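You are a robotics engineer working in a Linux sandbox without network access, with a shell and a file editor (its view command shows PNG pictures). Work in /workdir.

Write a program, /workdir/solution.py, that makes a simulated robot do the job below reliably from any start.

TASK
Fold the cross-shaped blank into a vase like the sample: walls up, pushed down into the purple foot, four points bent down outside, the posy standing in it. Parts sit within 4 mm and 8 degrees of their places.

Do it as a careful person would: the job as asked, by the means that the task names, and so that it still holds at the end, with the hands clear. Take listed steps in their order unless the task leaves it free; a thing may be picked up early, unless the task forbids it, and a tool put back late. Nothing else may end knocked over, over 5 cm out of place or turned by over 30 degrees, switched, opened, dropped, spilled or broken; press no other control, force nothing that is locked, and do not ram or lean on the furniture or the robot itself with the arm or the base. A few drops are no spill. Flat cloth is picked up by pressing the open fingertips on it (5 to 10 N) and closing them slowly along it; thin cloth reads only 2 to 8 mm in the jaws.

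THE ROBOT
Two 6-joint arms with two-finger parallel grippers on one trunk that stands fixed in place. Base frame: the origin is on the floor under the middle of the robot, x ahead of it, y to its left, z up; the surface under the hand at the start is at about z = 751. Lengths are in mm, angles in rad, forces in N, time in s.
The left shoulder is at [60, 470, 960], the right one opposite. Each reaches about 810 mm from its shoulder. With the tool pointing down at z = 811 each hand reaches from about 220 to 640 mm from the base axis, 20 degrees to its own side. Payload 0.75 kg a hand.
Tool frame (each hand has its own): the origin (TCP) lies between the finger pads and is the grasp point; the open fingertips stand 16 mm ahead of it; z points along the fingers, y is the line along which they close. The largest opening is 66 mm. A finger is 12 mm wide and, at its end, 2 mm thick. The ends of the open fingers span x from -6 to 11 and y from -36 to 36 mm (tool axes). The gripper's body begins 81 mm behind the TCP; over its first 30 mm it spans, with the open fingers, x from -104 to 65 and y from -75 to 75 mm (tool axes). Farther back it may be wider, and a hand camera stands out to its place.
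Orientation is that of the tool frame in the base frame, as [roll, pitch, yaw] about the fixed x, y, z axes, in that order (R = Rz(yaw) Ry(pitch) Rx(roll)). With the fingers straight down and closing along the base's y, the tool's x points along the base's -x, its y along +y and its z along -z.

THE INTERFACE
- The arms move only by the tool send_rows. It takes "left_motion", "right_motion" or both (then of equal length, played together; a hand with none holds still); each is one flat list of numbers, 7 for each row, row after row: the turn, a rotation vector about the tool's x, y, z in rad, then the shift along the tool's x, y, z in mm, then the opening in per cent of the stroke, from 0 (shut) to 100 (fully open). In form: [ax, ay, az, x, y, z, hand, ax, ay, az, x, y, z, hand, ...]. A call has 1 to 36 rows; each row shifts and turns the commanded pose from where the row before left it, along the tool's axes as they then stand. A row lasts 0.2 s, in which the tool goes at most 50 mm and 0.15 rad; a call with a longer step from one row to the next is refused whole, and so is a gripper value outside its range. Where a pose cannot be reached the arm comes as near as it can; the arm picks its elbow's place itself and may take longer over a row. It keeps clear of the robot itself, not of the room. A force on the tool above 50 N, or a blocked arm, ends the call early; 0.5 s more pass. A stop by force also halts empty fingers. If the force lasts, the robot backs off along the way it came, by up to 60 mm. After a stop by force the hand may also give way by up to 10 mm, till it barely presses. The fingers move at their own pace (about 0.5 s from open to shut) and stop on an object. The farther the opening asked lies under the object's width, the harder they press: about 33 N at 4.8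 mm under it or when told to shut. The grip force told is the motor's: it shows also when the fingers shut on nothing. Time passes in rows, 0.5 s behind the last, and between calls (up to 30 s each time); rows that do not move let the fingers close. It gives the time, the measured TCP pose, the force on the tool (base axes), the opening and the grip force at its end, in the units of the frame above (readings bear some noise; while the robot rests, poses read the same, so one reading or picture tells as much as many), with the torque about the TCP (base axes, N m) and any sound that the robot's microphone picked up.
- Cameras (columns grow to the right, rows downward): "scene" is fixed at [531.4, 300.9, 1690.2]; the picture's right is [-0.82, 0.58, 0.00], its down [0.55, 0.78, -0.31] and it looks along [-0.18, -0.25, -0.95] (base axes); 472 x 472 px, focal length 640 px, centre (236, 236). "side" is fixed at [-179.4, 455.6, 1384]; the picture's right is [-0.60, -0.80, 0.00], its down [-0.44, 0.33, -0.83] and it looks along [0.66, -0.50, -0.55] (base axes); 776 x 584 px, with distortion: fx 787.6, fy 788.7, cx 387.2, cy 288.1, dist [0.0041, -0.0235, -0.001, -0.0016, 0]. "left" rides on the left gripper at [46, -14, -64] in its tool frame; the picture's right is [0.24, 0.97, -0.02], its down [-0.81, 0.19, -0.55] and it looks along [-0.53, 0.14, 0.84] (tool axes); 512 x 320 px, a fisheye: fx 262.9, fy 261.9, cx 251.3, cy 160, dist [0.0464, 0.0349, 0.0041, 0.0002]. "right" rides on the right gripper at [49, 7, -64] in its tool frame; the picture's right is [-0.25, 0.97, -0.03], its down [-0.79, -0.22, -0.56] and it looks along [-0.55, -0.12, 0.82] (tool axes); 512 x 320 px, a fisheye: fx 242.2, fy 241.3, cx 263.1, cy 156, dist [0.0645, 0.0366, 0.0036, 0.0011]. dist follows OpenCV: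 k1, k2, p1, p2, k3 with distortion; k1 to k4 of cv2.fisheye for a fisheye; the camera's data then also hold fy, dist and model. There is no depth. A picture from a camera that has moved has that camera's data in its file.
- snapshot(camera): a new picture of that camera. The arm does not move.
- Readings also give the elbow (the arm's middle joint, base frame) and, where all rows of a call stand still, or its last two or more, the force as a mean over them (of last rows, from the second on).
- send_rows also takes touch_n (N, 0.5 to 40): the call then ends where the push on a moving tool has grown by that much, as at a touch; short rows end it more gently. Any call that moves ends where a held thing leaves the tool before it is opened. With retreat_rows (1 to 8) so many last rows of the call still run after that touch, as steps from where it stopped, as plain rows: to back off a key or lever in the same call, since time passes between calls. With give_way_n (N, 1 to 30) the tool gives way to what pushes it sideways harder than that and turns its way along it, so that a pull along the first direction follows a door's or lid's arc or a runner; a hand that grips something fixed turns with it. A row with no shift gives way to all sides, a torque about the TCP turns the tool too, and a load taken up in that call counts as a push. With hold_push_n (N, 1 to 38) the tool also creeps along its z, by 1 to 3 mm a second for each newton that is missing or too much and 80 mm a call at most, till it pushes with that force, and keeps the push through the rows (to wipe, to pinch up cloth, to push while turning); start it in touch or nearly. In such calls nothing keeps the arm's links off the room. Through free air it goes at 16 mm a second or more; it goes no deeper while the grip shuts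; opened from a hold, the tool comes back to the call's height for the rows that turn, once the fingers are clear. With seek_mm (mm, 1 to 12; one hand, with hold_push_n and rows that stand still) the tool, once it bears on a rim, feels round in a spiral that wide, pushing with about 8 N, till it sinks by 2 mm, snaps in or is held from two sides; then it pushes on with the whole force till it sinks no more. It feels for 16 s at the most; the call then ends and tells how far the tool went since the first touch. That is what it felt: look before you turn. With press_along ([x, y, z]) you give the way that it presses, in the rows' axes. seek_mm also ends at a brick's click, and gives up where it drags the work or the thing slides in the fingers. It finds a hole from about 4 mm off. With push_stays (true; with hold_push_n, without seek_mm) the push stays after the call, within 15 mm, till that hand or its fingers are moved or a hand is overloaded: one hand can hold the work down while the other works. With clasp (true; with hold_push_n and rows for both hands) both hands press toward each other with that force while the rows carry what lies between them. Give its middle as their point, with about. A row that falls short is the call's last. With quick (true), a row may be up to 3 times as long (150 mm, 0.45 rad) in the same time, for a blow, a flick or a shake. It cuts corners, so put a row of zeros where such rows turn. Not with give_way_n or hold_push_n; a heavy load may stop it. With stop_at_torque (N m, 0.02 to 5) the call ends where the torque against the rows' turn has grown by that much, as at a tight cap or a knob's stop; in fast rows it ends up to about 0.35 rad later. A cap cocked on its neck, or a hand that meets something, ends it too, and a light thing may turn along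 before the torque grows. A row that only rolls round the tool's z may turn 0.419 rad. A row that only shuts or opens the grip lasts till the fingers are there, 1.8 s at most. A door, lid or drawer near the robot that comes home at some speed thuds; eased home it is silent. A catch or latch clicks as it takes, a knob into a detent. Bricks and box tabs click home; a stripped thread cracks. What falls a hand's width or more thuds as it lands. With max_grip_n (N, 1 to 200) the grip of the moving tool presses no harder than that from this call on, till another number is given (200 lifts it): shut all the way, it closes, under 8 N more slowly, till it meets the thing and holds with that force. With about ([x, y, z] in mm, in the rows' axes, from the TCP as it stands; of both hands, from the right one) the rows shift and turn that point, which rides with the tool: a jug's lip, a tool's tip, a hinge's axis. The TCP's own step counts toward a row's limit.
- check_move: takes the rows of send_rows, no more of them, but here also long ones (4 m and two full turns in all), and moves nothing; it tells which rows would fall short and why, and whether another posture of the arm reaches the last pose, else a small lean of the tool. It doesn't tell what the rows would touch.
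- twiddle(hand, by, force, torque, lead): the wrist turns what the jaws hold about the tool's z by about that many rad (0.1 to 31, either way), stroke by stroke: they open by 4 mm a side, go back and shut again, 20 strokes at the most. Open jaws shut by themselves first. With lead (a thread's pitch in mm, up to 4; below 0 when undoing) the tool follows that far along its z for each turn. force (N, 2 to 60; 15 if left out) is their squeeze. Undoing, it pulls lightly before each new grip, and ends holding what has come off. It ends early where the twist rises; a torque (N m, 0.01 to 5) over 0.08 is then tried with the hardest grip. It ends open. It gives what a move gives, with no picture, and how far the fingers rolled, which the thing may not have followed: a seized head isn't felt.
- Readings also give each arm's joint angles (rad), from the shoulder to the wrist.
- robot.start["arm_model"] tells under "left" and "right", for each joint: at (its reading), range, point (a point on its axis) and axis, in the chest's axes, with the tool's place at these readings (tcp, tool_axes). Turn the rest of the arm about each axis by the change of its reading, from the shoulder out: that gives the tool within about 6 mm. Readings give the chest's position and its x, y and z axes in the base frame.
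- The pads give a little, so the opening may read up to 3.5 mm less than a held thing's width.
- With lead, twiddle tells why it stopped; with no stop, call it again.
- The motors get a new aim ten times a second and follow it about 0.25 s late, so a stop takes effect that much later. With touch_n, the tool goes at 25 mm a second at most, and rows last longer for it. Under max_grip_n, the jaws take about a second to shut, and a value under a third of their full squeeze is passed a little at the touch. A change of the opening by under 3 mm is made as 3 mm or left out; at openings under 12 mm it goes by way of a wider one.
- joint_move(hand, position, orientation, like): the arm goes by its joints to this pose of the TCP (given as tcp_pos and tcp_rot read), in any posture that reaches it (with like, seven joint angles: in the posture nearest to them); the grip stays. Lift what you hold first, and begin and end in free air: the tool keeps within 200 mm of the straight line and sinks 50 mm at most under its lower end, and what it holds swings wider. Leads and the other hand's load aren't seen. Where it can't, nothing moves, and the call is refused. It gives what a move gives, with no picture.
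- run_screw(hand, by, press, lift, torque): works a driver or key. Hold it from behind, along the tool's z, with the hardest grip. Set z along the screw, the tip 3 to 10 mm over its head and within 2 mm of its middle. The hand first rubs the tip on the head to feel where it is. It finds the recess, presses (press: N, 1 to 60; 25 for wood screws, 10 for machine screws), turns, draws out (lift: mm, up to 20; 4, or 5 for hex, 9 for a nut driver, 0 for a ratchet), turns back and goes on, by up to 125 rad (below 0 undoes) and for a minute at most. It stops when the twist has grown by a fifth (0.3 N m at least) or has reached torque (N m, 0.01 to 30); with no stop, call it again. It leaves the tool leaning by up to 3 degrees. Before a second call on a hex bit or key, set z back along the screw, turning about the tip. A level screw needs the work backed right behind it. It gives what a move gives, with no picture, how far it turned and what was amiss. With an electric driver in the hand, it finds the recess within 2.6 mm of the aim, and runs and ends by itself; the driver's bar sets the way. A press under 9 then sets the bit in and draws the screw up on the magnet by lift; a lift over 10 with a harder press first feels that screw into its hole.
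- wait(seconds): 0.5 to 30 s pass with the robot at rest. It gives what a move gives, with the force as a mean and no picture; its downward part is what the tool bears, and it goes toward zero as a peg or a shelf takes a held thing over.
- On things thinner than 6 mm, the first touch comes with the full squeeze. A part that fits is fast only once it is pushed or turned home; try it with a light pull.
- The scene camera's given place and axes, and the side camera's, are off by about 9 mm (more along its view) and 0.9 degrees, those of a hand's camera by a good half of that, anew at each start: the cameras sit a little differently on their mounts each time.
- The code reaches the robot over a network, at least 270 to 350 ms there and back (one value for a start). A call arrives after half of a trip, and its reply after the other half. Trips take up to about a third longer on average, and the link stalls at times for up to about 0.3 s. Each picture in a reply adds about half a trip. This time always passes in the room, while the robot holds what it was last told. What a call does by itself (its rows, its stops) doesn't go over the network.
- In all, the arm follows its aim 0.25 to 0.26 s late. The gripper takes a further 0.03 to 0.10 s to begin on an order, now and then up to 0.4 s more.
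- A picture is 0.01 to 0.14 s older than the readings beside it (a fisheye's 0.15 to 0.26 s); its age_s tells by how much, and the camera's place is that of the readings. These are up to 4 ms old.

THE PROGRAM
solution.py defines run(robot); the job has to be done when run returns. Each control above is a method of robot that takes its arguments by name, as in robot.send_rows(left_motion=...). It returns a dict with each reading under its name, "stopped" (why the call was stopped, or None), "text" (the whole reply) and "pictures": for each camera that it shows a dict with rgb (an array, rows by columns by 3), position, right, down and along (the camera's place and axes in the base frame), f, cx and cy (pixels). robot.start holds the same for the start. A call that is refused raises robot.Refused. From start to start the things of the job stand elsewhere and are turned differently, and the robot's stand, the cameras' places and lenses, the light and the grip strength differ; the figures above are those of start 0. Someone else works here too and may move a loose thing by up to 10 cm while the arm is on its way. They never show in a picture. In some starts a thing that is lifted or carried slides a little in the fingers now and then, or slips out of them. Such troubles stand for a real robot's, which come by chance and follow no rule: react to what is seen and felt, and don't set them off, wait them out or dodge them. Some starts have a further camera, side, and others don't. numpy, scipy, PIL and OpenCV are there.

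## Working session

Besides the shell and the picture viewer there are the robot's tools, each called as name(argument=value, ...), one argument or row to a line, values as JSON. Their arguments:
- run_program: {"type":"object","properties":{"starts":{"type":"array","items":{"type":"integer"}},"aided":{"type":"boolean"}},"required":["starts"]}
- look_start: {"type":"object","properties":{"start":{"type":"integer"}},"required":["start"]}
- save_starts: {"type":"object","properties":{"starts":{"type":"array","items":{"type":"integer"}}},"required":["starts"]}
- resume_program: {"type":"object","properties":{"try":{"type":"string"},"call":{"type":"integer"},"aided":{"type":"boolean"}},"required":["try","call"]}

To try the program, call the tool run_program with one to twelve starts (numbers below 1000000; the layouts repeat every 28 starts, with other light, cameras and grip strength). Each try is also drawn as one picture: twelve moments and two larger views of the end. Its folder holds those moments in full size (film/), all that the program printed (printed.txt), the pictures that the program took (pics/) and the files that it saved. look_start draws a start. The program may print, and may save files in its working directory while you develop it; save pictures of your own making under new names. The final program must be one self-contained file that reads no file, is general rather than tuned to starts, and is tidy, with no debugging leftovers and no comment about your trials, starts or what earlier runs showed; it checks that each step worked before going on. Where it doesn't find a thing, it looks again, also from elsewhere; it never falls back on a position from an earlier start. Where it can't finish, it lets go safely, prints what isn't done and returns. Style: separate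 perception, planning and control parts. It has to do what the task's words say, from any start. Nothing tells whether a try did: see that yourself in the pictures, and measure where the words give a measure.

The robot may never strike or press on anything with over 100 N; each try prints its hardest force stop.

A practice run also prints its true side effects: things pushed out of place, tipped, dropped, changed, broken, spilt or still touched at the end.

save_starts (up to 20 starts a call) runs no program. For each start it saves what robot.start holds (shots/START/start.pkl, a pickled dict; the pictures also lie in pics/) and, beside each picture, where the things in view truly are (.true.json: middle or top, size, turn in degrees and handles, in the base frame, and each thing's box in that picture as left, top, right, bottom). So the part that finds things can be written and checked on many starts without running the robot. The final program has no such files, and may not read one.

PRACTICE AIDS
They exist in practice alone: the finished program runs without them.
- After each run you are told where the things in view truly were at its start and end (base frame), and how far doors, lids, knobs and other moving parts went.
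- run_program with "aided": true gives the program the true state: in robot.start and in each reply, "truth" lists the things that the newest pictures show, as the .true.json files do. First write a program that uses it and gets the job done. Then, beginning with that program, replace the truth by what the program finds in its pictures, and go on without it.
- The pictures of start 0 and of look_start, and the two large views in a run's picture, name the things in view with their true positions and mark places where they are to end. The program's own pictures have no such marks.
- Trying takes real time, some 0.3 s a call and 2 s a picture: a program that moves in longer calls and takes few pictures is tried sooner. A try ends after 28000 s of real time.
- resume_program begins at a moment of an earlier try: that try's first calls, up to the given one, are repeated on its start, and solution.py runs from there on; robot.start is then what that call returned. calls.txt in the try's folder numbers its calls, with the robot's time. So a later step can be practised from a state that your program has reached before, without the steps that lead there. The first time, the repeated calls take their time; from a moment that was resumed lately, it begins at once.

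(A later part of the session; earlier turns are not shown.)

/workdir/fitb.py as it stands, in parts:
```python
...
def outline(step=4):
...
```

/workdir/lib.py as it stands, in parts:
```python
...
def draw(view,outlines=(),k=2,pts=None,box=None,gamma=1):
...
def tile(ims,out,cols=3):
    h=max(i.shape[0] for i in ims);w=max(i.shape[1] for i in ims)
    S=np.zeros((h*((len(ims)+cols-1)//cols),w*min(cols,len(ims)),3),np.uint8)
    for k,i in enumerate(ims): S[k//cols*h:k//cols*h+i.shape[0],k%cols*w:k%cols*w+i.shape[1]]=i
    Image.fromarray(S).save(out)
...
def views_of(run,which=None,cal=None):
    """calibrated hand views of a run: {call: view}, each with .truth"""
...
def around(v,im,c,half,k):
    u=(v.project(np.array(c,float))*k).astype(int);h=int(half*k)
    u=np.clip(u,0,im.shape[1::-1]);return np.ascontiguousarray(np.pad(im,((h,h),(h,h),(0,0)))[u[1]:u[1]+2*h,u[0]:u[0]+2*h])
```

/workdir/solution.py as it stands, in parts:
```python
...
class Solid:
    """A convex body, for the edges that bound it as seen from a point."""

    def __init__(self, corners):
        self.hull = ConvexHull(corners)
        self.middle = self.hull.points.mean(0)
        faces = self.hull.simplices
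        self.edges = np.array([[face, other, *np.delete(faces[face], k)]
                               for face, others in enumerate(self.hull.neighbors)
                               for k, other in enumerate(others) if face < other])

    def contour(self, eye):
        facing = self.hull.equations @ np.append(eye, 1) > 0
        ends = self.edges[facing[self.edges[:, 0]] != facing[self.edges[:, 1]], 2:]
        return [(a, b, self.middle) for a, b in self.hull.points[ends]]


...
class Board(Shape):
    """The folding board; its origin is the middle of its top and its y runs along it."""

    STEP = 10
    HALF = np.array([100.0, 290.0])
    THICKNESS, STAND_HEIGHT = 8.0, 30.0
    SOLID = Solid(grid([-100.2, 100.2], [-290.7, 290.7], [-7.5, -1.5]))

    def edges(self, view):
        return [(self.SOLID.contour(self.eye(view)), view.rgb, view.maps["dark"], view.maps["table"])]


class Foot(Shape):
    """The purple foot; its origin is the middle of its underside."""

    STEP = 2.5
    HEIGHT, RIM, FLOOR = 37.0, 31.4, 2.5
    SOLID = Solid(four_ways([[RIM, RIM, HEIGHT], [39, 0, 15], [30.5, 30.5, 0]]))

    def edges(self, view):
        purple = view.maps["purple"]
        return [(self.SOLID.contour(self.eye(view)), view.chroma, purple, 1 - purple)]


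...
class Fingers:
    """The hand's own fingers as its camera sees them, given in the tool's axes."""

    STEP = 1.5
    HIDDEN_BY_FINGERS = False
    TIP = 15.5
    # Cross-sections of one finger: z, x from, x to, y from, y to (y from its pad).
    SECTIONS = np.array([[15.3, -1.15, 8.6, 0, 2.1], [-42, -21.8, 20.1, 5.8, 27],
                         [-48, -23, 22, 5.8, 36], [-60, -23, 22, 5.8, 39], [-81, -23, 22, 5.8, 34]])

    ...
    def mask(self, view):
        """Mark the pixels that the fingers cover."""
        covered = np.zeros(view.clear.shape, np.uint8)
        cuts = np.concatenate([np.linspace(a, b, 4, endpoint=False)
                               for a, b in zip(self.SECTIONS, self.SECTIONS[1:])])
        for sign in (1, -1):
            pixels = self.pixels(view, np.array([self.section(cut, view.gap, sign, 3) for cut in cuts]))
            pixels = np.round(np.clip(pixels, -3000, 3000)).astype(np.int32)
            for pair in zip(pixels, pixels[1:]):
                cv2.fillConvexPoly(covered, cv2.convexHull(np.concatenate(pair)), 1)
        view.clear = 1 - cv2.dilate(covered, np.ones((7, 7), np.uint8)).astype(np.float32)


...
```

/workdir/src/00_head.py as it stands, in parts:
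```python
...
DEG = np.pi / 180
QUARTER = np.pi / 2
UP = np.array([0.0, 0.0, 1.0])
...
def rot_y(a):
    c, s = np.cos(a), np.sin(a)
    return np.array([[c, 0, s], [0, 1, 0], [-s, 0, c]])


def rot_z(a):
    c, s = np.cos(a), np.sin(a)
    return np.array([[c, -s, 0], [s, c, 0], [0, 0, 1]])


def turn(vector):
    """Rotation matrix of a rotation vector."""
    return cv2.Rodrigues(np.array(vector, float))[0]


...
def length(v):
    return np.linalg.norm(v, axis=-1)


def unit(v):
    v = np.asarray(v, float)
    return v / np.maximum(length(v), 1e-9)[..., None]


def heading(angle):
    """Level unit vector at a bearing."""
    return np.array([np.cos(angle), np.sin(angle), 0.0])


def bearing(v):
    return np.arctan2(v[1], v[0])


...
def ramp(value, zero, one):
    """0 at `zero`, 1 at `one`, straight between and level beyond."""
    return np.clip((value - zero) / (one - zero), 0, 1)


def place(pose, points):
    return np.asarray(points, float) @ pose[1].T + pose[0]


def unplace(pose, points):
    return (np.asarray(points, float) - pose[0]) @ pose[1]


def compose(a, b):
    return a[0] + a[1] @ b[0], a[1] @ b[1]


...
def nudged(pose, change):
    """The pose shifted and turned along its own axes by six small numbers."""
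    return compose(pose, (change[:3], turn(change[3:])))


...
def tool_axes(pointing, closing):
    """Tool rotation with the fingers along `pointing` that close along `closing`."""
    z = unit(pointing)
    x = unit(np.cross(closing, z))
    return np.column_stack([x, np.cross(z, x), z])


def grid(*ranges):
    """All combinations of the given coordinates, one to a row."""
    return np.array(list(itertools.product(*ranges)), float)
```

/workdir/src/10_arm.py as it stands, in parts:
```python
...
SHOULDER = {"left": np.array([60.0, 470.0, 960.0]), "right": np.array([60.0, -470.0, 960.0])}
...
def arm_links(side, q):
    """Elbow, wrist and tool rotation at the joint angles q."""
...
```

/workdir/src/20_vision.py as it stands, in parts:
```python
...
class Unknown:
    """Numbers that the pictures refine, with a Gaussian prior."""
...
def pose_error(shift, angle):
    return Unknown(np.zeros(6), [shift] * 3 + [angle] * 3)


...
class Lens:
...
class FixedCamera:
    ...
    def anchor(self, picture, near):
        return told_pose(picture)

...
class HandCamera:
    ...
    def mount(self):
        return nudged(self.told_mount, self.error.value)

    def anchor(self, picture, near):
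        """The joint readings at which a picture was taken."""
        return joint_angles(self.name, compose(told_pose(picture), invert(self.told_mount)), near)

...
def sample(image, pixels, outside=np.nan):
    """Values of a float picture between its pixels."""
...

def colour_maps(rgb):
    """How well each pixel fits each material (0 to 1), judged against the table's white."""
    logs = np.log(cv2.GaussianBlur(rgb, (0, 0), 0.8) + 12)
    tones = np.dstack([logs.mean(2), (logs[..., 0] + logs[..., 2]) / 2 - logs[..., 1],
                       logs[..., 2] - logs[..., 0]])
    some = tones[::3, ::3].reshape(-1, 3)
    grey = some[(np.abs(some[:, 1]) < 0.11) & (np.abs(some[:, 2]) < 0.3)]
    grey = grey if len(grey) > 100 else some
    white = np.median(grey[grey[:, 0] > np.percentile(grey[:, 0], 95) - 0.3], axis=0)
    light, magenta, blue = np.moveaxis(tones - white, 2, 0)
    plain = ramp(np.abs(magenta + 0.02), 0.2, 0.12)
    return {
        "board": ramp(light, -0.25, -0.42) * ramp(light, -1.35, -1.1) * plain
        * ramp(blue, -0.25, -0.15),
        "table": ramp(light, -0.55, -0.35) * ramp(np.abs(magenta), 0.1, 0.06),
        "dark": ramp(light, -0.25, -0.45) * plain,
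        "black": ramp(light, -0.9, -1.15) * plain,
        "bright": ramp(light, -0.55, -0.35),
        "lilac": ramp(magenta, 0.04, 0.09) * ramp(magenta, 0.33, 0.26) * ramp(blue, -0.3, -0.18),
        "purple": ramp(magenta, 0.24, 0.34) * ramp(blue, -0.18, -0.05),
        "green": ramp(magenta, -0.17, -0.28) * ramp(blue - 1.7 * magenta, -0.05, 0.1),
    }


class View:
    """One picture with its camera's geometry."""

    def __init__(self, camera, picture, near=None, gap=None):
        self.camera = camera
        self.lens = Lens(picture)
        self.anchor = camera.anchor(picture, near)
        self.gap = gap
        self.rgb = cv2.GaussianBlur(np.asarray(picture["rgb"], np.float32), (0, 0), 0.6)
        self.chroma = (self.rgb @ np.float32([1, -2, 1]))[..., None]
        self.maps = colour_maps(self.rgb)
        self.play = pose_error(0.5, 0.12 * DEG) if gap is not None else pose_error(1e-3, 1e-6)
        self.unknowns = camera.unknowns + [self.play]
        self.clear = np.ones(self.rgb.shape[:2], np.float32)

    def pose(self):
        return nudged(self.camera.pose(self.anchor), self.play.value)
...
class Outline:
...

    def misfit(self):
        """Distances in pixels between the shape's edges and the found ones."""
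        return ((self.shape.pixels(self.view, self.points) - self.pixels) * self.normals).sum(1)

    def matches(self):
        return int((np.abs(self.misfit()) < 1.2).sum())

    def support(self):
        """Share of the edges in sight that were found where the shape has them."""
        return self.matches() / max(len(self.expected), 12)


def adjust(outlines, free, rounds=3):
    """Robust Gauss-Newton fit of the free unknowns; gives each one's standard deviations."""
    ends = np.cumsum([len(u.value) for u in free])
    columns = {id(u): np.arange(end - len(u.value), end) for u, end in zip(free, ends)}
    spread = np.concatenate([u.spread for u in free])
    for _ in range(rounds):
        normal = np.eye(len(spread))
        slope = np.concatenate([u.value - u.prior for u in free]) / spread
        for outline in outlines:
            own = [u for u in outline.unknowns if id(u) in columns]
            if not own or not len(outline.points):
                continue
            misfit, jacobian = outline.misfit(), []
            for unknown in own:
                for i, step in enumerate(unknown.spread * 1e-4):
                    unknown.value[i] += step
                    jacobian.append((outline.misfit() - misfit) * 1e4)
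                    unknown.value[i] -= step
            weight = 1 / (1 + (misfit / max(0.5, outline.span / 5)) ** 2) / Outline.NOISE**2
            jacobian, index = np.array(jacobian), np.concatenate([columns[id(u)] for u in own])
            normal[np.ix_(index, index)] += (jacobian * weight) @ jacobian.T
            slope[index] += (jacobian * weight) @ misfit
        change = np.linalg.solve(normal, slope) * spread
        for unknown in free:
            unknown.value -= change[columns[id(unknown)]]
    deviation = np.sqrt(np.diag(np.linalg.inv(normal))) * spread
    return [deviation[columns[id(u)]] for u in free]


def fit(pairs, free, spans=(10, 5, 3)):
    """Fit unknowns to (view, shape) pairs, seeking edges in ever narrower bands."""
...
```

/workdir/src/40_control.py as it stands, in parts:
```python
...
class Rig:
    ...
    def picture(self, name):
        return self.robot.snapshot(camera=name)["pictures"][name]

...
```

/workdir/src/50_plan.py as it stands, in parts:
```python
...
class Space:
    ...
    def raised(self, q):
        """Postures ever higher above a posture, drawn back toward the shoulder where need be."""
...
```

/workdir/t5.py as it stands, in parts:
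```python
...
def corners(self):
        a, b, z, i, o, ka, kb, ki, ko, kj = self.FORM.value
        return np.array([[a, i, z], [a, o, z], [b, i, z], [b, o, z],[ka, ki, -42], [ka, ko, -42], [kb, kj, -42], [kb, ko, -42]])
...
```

View /workdir/v/a.png

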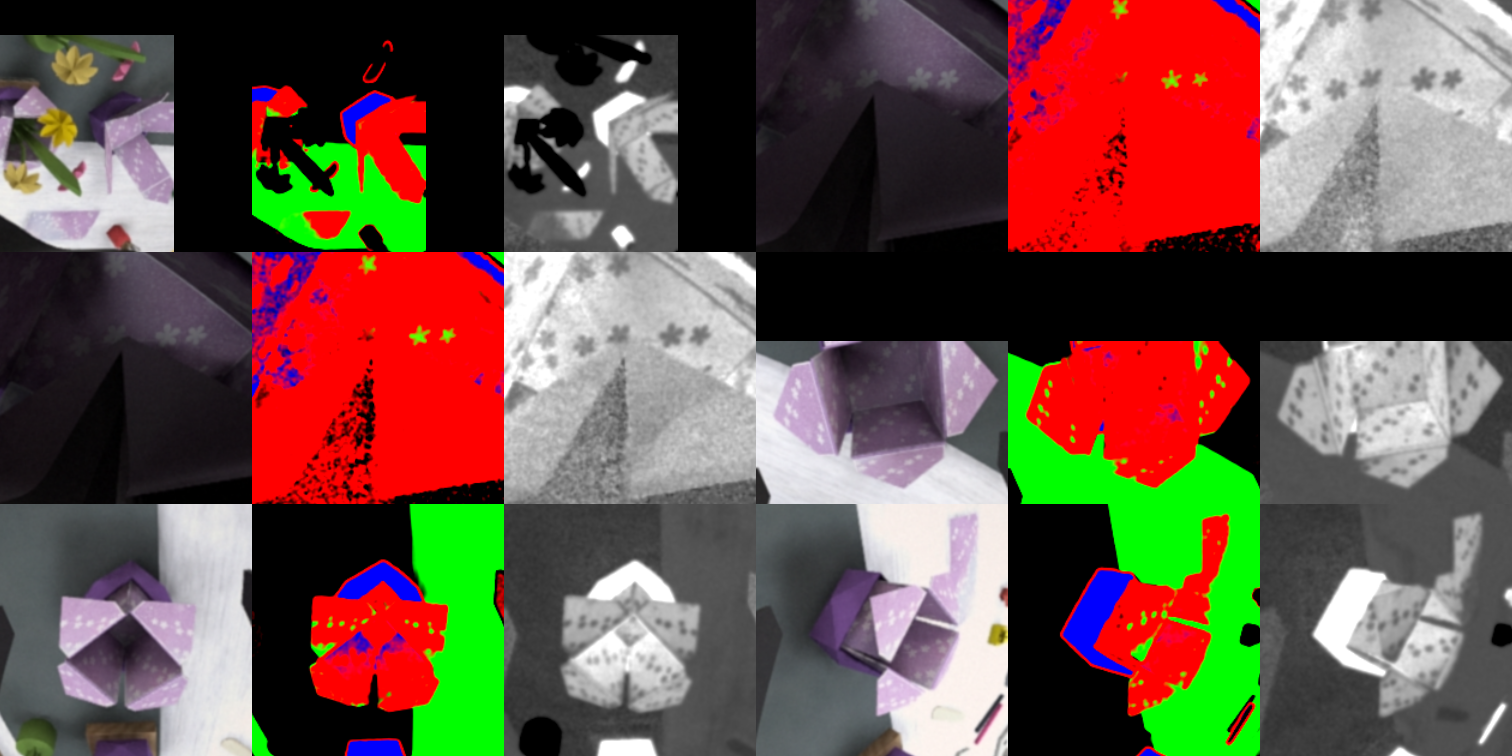

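```bash
cd /workdir && cp -r src src_old && python - <<'E'
import re
p='src/10_arm.py';s=open(p).read()
s=s.rstrip()+'''


# Cross-sections of one finger in the tool's axes: z, x from, x to, y from, y to (y from its pad).
FINGER_CUTS = np.array([[15.3, -1.15, 8.6, 0, 2.1], [-42, -21.8, 20.1, 5.8, 27],
                        [-48, -23, 22, 5.8, 36], [-60, -23, 22, 5.8, 39], [-81, -23, 22, 5.8, 34]])
FINGERTIP = np.array([3.7, 0.0, 15.5])


def finger_cut(cut, gap, sign, count=2):
    z, x0, x1, y0, y1 = cut
    return grid(np.linspace(x0, x1, count), sign * (gap / 2 + np.linspace(y0, y1, count)), [z])


def shell(low, high, step=16):
    """Points on the faces of a box."""
    points = grid(*(np.linspace(a, b, int((b - a) / step) + 2) for a, b in zip(low, high)))
    return points[((points == low) | (points == high)).any(1)]


HAND_BODY = np.concatenate([shell([-33, -75, -105], [33, 75, -81]),
                            shell([36, -28, -81], [65, 28, -52]),
                            shell([-104, -25, -160], [-33, 25, -92], 22),
                            shell([-45, -35, -215], [40, 35, -105], 28)])
FINGER = np.concatenate([finger_cut(cut, 0, 1, 3)
                         for cut in [*np.linspace(*FINGER_CUTS[:2], 6), *FINGER_CUTS[2:]]])


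def hand_points(gap):
    """Points on the hand, in the tool's axes."""
    finger = FINGER + [0, gap / 2, 0]
    return np.concatenate([HAND_BODY, finger, finger * [1, -1, 1]])


def link_points(side, q):
    """Points on the upper arm and the forearm."""
    elbow, wrist, _ = arm_links(side, q)
    links = [np.linspace(a, b, 10)[:, None] + ring(36, 0, 6) @ tool_axes(b - a, heading(q[0] + QUARTER)).T
             for a, b in ((SHOULDER[side], elbow), (elbow, wrist))]
    return np.reshape(links, (-1, 3))


'''
open(p,'w').write(s)
p='src/00_head.py';s=open(p).read()
s=s.replace('''    return np.array(list(itertools.product(*ranges)), float)
''','''    return np.stack(np.meshgrid(*ranges, indexing="ij"), -1).reshape(-1, len(ranges)).astype(float)


def ring(radius, height, count=24):
    angles = np.arange(count) * 2 * np.pi / count
    return np.column_stack([radius * np.cos(angles), radius * np.sin(angles), np.full(count, height)])


def four_ways(points):
    """Points together with their copies at each quarter turn about the vertical."""
    return np.concatenate([np.asarray(points, float) @ rot_z(k * QUARTER).T for k in range(4)])
''')
open(p,'w').write(s)

p='src/20_vision.py';s=open(p).read()
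a=s.index('def colour_maps');b=s.index('    def misfit(self)')
s=s[:a]+'''def colour_maps(rgb):
    """How well each pixel fits each colour (0 to 1), judged against the table's white."""
    logs = np.log(cv2.GaussianBlur(rgb, (0, 0), 0.8) + 12)
    tones = np.dstack([logs.mean(2), (logs[..., 0] + logs[..., 2]) / 2 - logs[..., 1],
                       logs[..., 2] - logs[..., 0]])
    some = tones[::3, ::3].reshape(-1, 3)
    grey = some[(np.abs(some[:, 1]) < 0.11) & (np.abs(some[:, 2]) < 0.3)]
    grey = grey if len(grey) > 100 else some
    white = np.median(grey[grey[:, 0] > np.percentile(grey[:, 0], 95) - 0.3], axis=0)
    light, magenta, blue = np.moveaxis(tones - white, 2, 0)
    plain = ramp(np.abs(magenta + 0.02), 0.2, 0.12)
    lilac = ramp(magenta, 0.04, 0.09) * ramp(magenta, 0.33, 0.26) * ramp(blue, -0.3, -0.18)
    lilac = cv2.morphologyEx(lilac, cv2.MORPH_OPEN, np.ones((3, 3), np.uint8))
    return {
        "board": ramp(light, -0.25, -0.42) * ramp(light, -1.35, -1.1) * plain * ramp(blue, -0.25, -0.15),
        "table": ramp(light, -0.55, -0.35) * ramp(np.abs(magenta), 0.1, 0.06),
        "dark": ramp(light, -0.25, -0.45) * plain,
        "black": ramp(light, -0.9, -1.15) * plain,
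        "lilac": cv2.morphologyEx(lilac, cv2.MORPH_CLOSE, np.ones((5, 5), np.uint8)),
        "purple": ramp(magenta, 0.24, 0.34) * ramp(blue, -0.18, -0.05),
        "pink": ramp(magenta, 0.2, 0.3) * ramp(blue, -0.15, -0.25) * ramp(blue, -0.9, -0.75),
        "green": ramp(magenta, -0.17, -0.28) * ramp(blue - 1.7 * magenta, -0.05, 0.1),
        "yellow": ramp(magenta, -0.1, -0.18) * ramp(blue - 1.7 * magenta, -0.02, -0.15),
    }


THING_COLOURS = ("lilac", "purple", "pink", "green", "yellow")


class View:
    """One picture with its camera's geometry."""

    def __init__(self, camera, picture, near=None, gap=None):
        self.camera = camera
        self.lens = Lens(picture)
        self.anchor = camera.anchor(picture, near)
        self.gap = gap
        self.rgb = cv2.GaussianBlur(np.asarray(picture["rgb"], np.float32), (0, 0), 0.6)
        self.chroma = (self.rgb @ np.float32([1, -2, 1]))[..., None]
        self.maps = colour_maps(self.rgb)
        self.coloured = np.minimum(sum(self.maps[colour] for colour in THING_COLOURS), 1)
        self.clear = np.ones(self.rgb.shape[:2], np.float32)
        self.play = pose_error(0.5, 0.12 * DEG) if gap is not None else pose_error(0.8, 1e-6)
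        self.unknowns = camera.unknowns + [self.play]

    def pose(self):
        return nudged(self.camera.pose(self.anchor), self.play.value)

    def project(self, points):
        return self.lens.pixels(unplace(self.pose(), points))

    def on_level(self, pixels, height):
        """Where the rays of pixels meet a level plane."""
        origin, rot = self.pose()
        rays = self.lens.rays(pixels) @ rot.T
        return origin + rays * ((height - origin[2]) / np.minimum(rays[..., 2:], -1e-3))

    def hide(self, points, radius):
        """Mark the pixels that are covered by balls round points."""
        sizes = radius * self.lens.focal[0] / length(points - self.pose()[0])
        for (u, v), size in zip(np.clip(self.project(points), -3000, 3000), sizes):
            cv2.circle(self.clear, (int(u), int(v)), int(size) + 1, 0, -1)

    def evidence(self, colour, points):
        """1 where points show a colour, -1 where they show background, 0 where they may be hidden."""
        pixels = self.project(points)
        background = 1 - sample(self.coloured, pixels, 0)
        return (sample(self.maps[colour], pixels, 0) - background) * sample(self.clear, pixels, 0)


def edge_samples(edges, step):
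    """Points along edges (start, end, a point inside); each with one ahead and one inward."""
    start, end, inner = np.moveaxis(np.reshape(edges, (-1, 3, 3)), 1, 0)
    counts = np.maximum(length(end - start) // step, 1).astype(int)
    edge = np.repeat(np.arange(len(counts)), counts)
    shares = (np.arange(len(edge)) - (np.cumsum(counts) - counts)[edge] + 0.5) / counts[edge]
    points = start[edge] + shares[:, None] * (end - start)[edge]
    return np.stack([points, points + 0.2 * unit(end - start)[edge],
                     points + 0.2 * unit(inner[edge] - points)], 1)


class Outline:
    """The edges of one shape as found in one view, within `span` pixels of where expected."""

    NOISE = 0.6

    def __init__(self, view, shape, span):
        self.view, self.shape, self.span = view, shape, span
        self.unknowns = shape.depends_on(view)
        samples = shape.rim(view)
        at, ahead, inward = np.moveaxis(shape.pixels(view, samples), 1, 0)
        normals = unit(ahead - at)[:, ::-1] * [1, -1]
        normals *= np.where(((inward - at) * normals).sum(1) > 0, -1, 1)[:, None]
        image, inside, outside, unhidden = shape.looks(view)
        in_sight = (sample(unhidden, at - 2.5 * normals, 0) > 0.5) & (sample(unhidden, at + 4 * normals, 0) > 0.5)
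        at, normals, self.expected = at[in_sight], normals[in_sight], samples[in_sight, 0]
        rows, offsets = self.steps(at, normals, image, inside, outside)
        self.points, self.normals = self.expected[rows], normals[rows]
        self.pixels = at[rows] + self.normals * offsets[:, None]

    def steps(self, at, normals, image, inside, outside):
        """Which samples have a step from `inside` to `outside` along their normal, and how far off."""
        offsets = np.arange(-self.span - 3, self.span + 3.1, 0.5)
        line = at[:, None] + normals[:, None] * offsets[:, None]
        colours = sample(image, line)
        contrast = length(colours[:, 3:-7] - colours[:, 7:-3])
        before, here, after = contrast[:, :-2], contrast[:, 1:-1], contrast[:, 2:]
        fitting = sample(inside, line[:, 1:-11], 0) * sample(outside, line[:, 11:-1], 0)
        peak = (here >= before) & (here > after) & (here > 8) & (fitting > 0.35)
        score = np.where(peak, fitting * np.sqrt(here), 0) / (1 + 0.5 * (offsets[6:-6] / self.span) ** 2)
        rows = np.flatnonzero(score.max(1) > 0)
        best = rows, score[rows].argmax(1)
        fine = (before[best] - after[best]) / (before[best] - 2 * here[best] + after[best]) / 4
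        return rows, offsets[6:-6][best[1]] + fine

'''+s[b:]
a=s.index('    def support(self)');b=s.index('def adjust')
s=s[:a].rstrip()+'''


def merit(outlines):
    """Edge points found where the shapes have them, less half of those in sight that are not."""
    return sum(1.5 * outline.matches() - 0.5 * len(outline.expected) for outline in outlines)


def support(outlines):
    """Share of the edge points in sight that were found where the shapes have them."""
    return sum(o.matches() for o in outlines) / max(sum(len(o.expected) for o in outlines), 40)


'''+s[b:]
open(p,'w').write(s)
E
cat > src/30_shapes.py <<'E'
# ======================================================================================
# Perception: the shapes of the things
# ======================================================================================

class Solid:
    """A convex body, for the edges that bound it as seen from a point."""

    def __init__(self, *corners):
        self.corners = np.concatenate(corners)
        self.middle = self.corners.mean(0)
        hull = ConvexHull(self.corners)
        self.planes = hull.equations
        self.edges = np.array([[face, other, *np.delete(hull.simplices[face], k)]
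                               for face, others in enumerate(hull.neighbors)
                               for k, other in enumerate(others) if face < other])

    def contour(self, eye):
        facing = self.planes @ np.append(eye, 1) > 0
        ends = self.edges[facing[self.edges[:, 0]] != facing[self.edges[:, 1]], 2:]
        return [(a, b, self.middle) for a, b in self.corners[ends]]


def spots_in(corners):
    """A few points well inside a convex part, its middle first."""
    middle = np.mean(corners, axis=0)
    return np.vstack([middle, middle + 0.7 * (corners[::len(corners) // 13 + 1] - middle)])


class Shape:
    """A thing at a position, with a yaw and a lean (a level rotation vector)."""

    NAME, COLOUR = "", ""
    STEP = 3.0
    PERIOD = 2 * np.pi
    SOLIDS = ()

    def __init__(self, pose=(np.zeros(3), np.eye(3))):
        self.where = Unknown(np.zeros(6), [20, 20, 1, 15 * DEG, 0.7 * DEG, 0.7 * DEG])
        self.unknowns = [self.where]
        self.put(pose)

    def put(self, pose):
        """Take a pose as the best guess."""
        axis = np.cross(UP, pose[1][:, 2])
        lean = unit(axis) * np.arctan2(length(axis), pose[1][2, 2])
        self.where.value[:] = self.where.prior[:] = [*pose[0], bearing((turn(-lean) @ pose[1])[:, 0]), *lean[:2]]

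    @property
    def position(self):
        return self.where.value[:3].copy()

    @property
    def yaw(self):
        return self.where.value[3]

    @property
    def lean(self):
        return length(self.where.value[4:])

    def pose(self):
        return self.position, turn([*self.where.value[4:], 0]) @ rot_z(self.yaw)

    def world(self, points):
        return place(self.pose(), points)

    def pixels(self, view, points):
        return view.project(self.world(points))

    def depends_on(self, view):
        return view.unknowns + self.unknowns

    def rim(self, view):
        """Edge samples along the outline that a view should show."""
        eye = unplace(self.pose(), view.pose()[0])
        return edge_samples([edge for solid in self.SOLIDS for edge in solid.contour(eye)], self.STEP)

    def looks(self, view):
        """The picture in which edges are sought, and maps of inside, outside and unhidden."""
        own = view.maps[self.COLOUR]
        return view.chroma, own, (1 - own) * view.clear, (1 - view.coloured + own) * view.clear

    def stances(self):
        """The ways in which it can rest on a level top: a rotation and its origin's height."""
        return [(np.eye(3), 0.0)]


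class Board(Shape):
    """The folding board; its origin is the middle of its top and its y runs along it."""

    NAME, STEP = "board", 10.0
    HALF = np.array([100.0, 290.0])
    THICKNESS, STAND_HEIGHT, STAND_HALF = 8.0, 30.0, 25.0
    SOLIDS = (Solid(grid([-100.2, 100.2], [-290.7, 290.7], [-7.5, -1.5])),)

    def looks(self, view):
        return view.rgb, view.maps["dark"] * view.clear, view.maps["table"], (1 - view.coloured) * view.clear

    def margin(self, points):
        """How far points lie inside its edge."""
        return (self.HALF - np.abs(unplace(self.pose(), points)[..., :2])).min(-1)


class Foot(Shape):
    """The purple foot; its origin is the middle of its underside."""

    NAME, COLOUR, STEP, PERIOD = "foot", "purple", 2.5, QUARTER
    HEIGHT, RIM, SEAT = 37.0, 31.4, 4.0
    SOLIDS = (Solid(four_ways([[RIM, RIM, HEIGHT], [39, 0, 15], [30.5, 30.5, 0]])),)

    def spots(self):
        """Points of each colour, in its own axes."""
        return [("purple", spots_in(self.SOLIDS[0].corners))]


class Posy(Shape):
    """The posy; its origin is the middle of its underside and its y is across the flat leaf."""

    NAME, COLOUR = "posy", "green"
    RADIUS, HEIGHT, BLOSSOM = 22.0, 172.0, 20.0
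    STUMP = Solid(ring(16, 0), ring(RADIUS, 8), ring(RADIUS, 38))
    LEAF = Solid(grid([-7.5, 7.5], [-3, 3], [100, 148]), [[0, 0, HEIGHT]])
    SOLIDS = (STUMP, LEAF)
    FLOWERS = np.array([[-29.5, 18.2, 120], [1.6, -32.2, 113], [29.1, 17.8, 120.5]])

    def spots(self):
        leaf = grid([0], [0], np.linspace(60, 160, 6))
        flowers = self.FLOWERS[:, None] + ring(7, 0, 3)
        return [("green", np.vstack([spots_in(self.STUMP.corners), leaf])),
                ("pink", flowers[0]), ("yellow", np.vstack(flowers[1:]))]

    def stances(self):
        lying = [(rot_y(-84 * DEG) @ rot_z(-bearing(flower)), self.RADIUS) for flower in self.FLOWERS]
        return super().stances() + lying


class Sample(Shape):
    """The finished sample on its plinth."""

    NAME, COLOUR, PERIOD = "sample", "purple", QUARTER
    PLINTH, HEIGHT = 19.0, 195.0
    SOLIDS = (Solid(Foot.SOLIDS[0].corners + PLINTH * UP),)

    def spots(self):
        return [("purple", spots_in(self.SOLIDS[0].corners)), ("lilac", ring(42, 92, 8)),
                ("green", grid([0], [0], np.linspace(110, 185, 8)))]


class Card(Shape):
    """The blank: a base with four walls, each with a point. Its origin is the middle of the base.

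    A point on it is given as x and y in a panel's axes, and that panel's number.
    """

    NAME, COLOUR, STEP, PERIOD = "blank", "lilac", 4.0, QUARTER
    HALF, WALL, POINT = 25.6, 74.4, 31.0
    PANELS = ([[(0, -HALF), (WALL, -HALF), (WALL, HALF), (0, HALF)]] * 4
              + [[(0, -24.5), (10, -24.5), (POINT, 0), (10, 24.5), (0, 24.5)]] * 4
              + [[(-HALF, -HALF), (HALF, -HALF), (HALF, HALF), (-HALF, HALF)]])

    def __init__(self):
        super().__init__()
        self.bends = Unknown(np.zeros(8), 4 * DEG)
        self.unknowns.append(self.bends)
        self.corners = [np.array([(*corner, n) for corner in panel]) for n, panel in enumerate(self.PANELS)]
        self.samples = edge_samples([(a, b, panel.mean(0)) for panel in self.corners
                                     for a, b in zip(panel, np.roll(panel, 1, 0))], self.STEP)

    @property
    def walls(self):
        """How far each wall is raised."""
        return self.bends.value[:4]

    @property
    def points(self):
        """How far each point is bent outward from its wall."""
        return self.bends.value[4:]

    def bend(self, hinges, angle):
        """Take an angle as the best guess for some hinges (0 to 3 walls, 4 to 7 points)."""
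        self.bends.value[hinges] = self.bends.prior[hinges] = angle

    @classmethod
    def wall_frame(cls, wall, angle):
        """A wall's axes: at the middle of its hinge, x along the wall and z off its inner face."""
        return cls.HALF * heading(wall * QUARTER), rot_z(wall * QUARTER) @ rot_y(-angle)

    def frames(self):
        walls = [self.wall_frame(wall, angle) for wall, angle in enumerate(self.walls)]
        points = [compose(wall, ([self.WALL, 0, 0], rot_y(angle))) for wall, angle in zip(walls, self.points)]
        return walls + points + [(np.zeros(3), np.eye(3))]

    def folded(self, points):
        """Points on the panels in the base's axes."""
        origins, rots = (np.array(part)[np.rint(points[..., 2]).astype(int)] for part in zip(*self.frames()))
        return origins + (rots[..., :2] @ points[..., :2, None])[..., 0]

    def pixels(self, view, points):
        return super().pixels(view, self.folded(points))

    def covers(self, eye, rays):
        """Which rays from a point meet the card (all in the base's axes)."""
        met = np.zeros(len(rays), bool)
        for frame, panel in zip(self.frames(), self.corners):
            start, ways = unplace(frame, eye), rays @ frame[1]
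            x, y = (start[:2] - ways[:, :2] * start[2] / (ways[:, 2:] + 1e-12)).T[..., None] - panel.T[:2, None]
            side = np.roll(panel, -1, 0) - panel
            met |= (side[:, 0] * y > side[:, 1] * x).all(1)
        return met

    def rim(self, view):
        eye = unplace(self.pose(), view.pose()[0])
        at, ahead, inward = np.moveaxis(self.folded(self.samples), 1, 0)
        across = unit(np.cross(ahead - at, at - eye))
        facing = ((inward - at) * across).sum(1) / 0.2
        outward = -np.sign(facing)[:, None] * across / view.lens.focal[0]
        bare = ~self.covers(eye, unit(at - eye) + outward) & ~self.covers(eye, unit(at - eye) + 5 * outward)
        return self.samples[bare & self.covers(eye, unit(at - eye) - 4 * outward)]

    def looks(self, view):
        return view.rgb, *super().looks(view)[1:]

    def spots(self):
        return [("lilac", self.folded(np.vstack([spots_in(panel) for panel in self.corners[::-1]])))]

    def stances(self):
        on_wall = [(rot_y(angle), self.HALF * np.sin(angle)) for angle in self.walls[:1] if angle > 30 * DEG]
        return super().stances() + on_wall


class Fingers:
    """The hand's own fingers as its camera sees them, given in the tool's axes."""

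    def rim(self, view, step=1.5):
        eye = view.camera.mount()[0]
        ends = [Solid(*(finger_cut(cut, view.gap, sign) for cut in FINGER_CUTS[:2])) for sign in (1, -1)]
        return edge_samples([(a, b, inner) for end in ends for a, b, inner in end.contour(eye)
                             if max(a[2], b[2]) > 0], step)

    def looks(self, view):
        return view.rgb, view.maps["black"], 1 - view.maps["black"], np.ones_like(view.clear)

    def pixels(self, view, points):
        return view.lens.pixels(unplace(view.camera.mount(), points))

    def depends_on(self, view):
        return [view.camera.error]

    def mask(self, view):
        """Mark the pixels that the fingers cover."""
        covered = np.zeros(view.clear.shape, np.uint8)
        cuts = np.concatenate([np.linspace(a, b, 4, endpoint=False) for a, b in zip(FINGER_CUTS, FINGER_CUTS[1:])])
        for sign in (1, -1):
            pixels = self.pixels(view, np.array([finger_cut(cut, view.gap, sign, 3) for cut in cuts]))
            pixels = np.round(np.clip(pixels, -3000, 3000)).astype(np.int32)
            for pair in zip(pixels, pixels[1:]):
                cv2.fillConvexPoly(covered, cv2.convexHull(np.concatenate(pair)), 1)
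        view.clear = 1 - cv2.dilate(covered, np.ones((7, 7), np.uint8)).astype(np.float32)


FINGERS = Fingers()


E
cat > t.py <<'E'
from lib import *
V=views_of('021_start0');vs=list(V.values())[14:-2]
V2=views_of('021_start27');vs2=list(V2.values())[14:-2]
dim=Unknown([16,22,8,38, 7.5,3,7.5,3,148,172,5,3],3)
class P2(Posy):
    def pts(s,p):
        d=dim.value;p=np.array(p);z=p[...,2];r=length(p[...,:2]);o=p.copy()
        st=z<38.5
        o[...,2]=np.interp(z,[0,8,38,45,100,148,172],[0,d[2],d[3],45,100,d[8],d[9]])
        o[...,0]*=np.where(st,np.interp(z,[0,8],[d[0]/16,d[1]/22]),np.interp(z,[45,100,148],[d[10]/7.5,d[4]/7.5,d[6]/7.5]))
        o[...,1]*=np.where(st,np.interp(z,[0,8],[d[0]/16,d[1]/22]),np.interp(z,[45,100,148],[d[11]/3,d[5]/3,d[7]/3]))
        return o
    SOLIDS=(Posy.STUMP,Solid(grid([-7.5, 7.5], [-3, 3], [45, 148]), [[0, 0, 172]]))
    def world(s,p): return place(s.pose(),s.pts(p))
P=P2((place((np.array([302,-39,759.]),rot_z(68*DEG)),[0,4.6,0]),rot_z(68*DEG)));P.unknowns.append(dim)
O=fit([(v,P) for v in vs],P.unknowns+[v.play for v in vs],(6,4,3,2))
print(dim.value,P.where.value,P.yaw/DEG,support(O))
tile([around(v,draw(v,O,k=2.5),P.position+85*UP,100,2.5) for v in (vs[1],vs[3],vs[10])],'v/a.png')
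E
python t.py
```

```text
[ 17.98  23.15   7.51  35.24   7.66   2.57   8.2    2.58 148.36 175.14   2.79   2.63] [297.63 -37.93 759.37   1.14  -0.01  -0.  ] 65.08944643777116 0.7450643776824034
```

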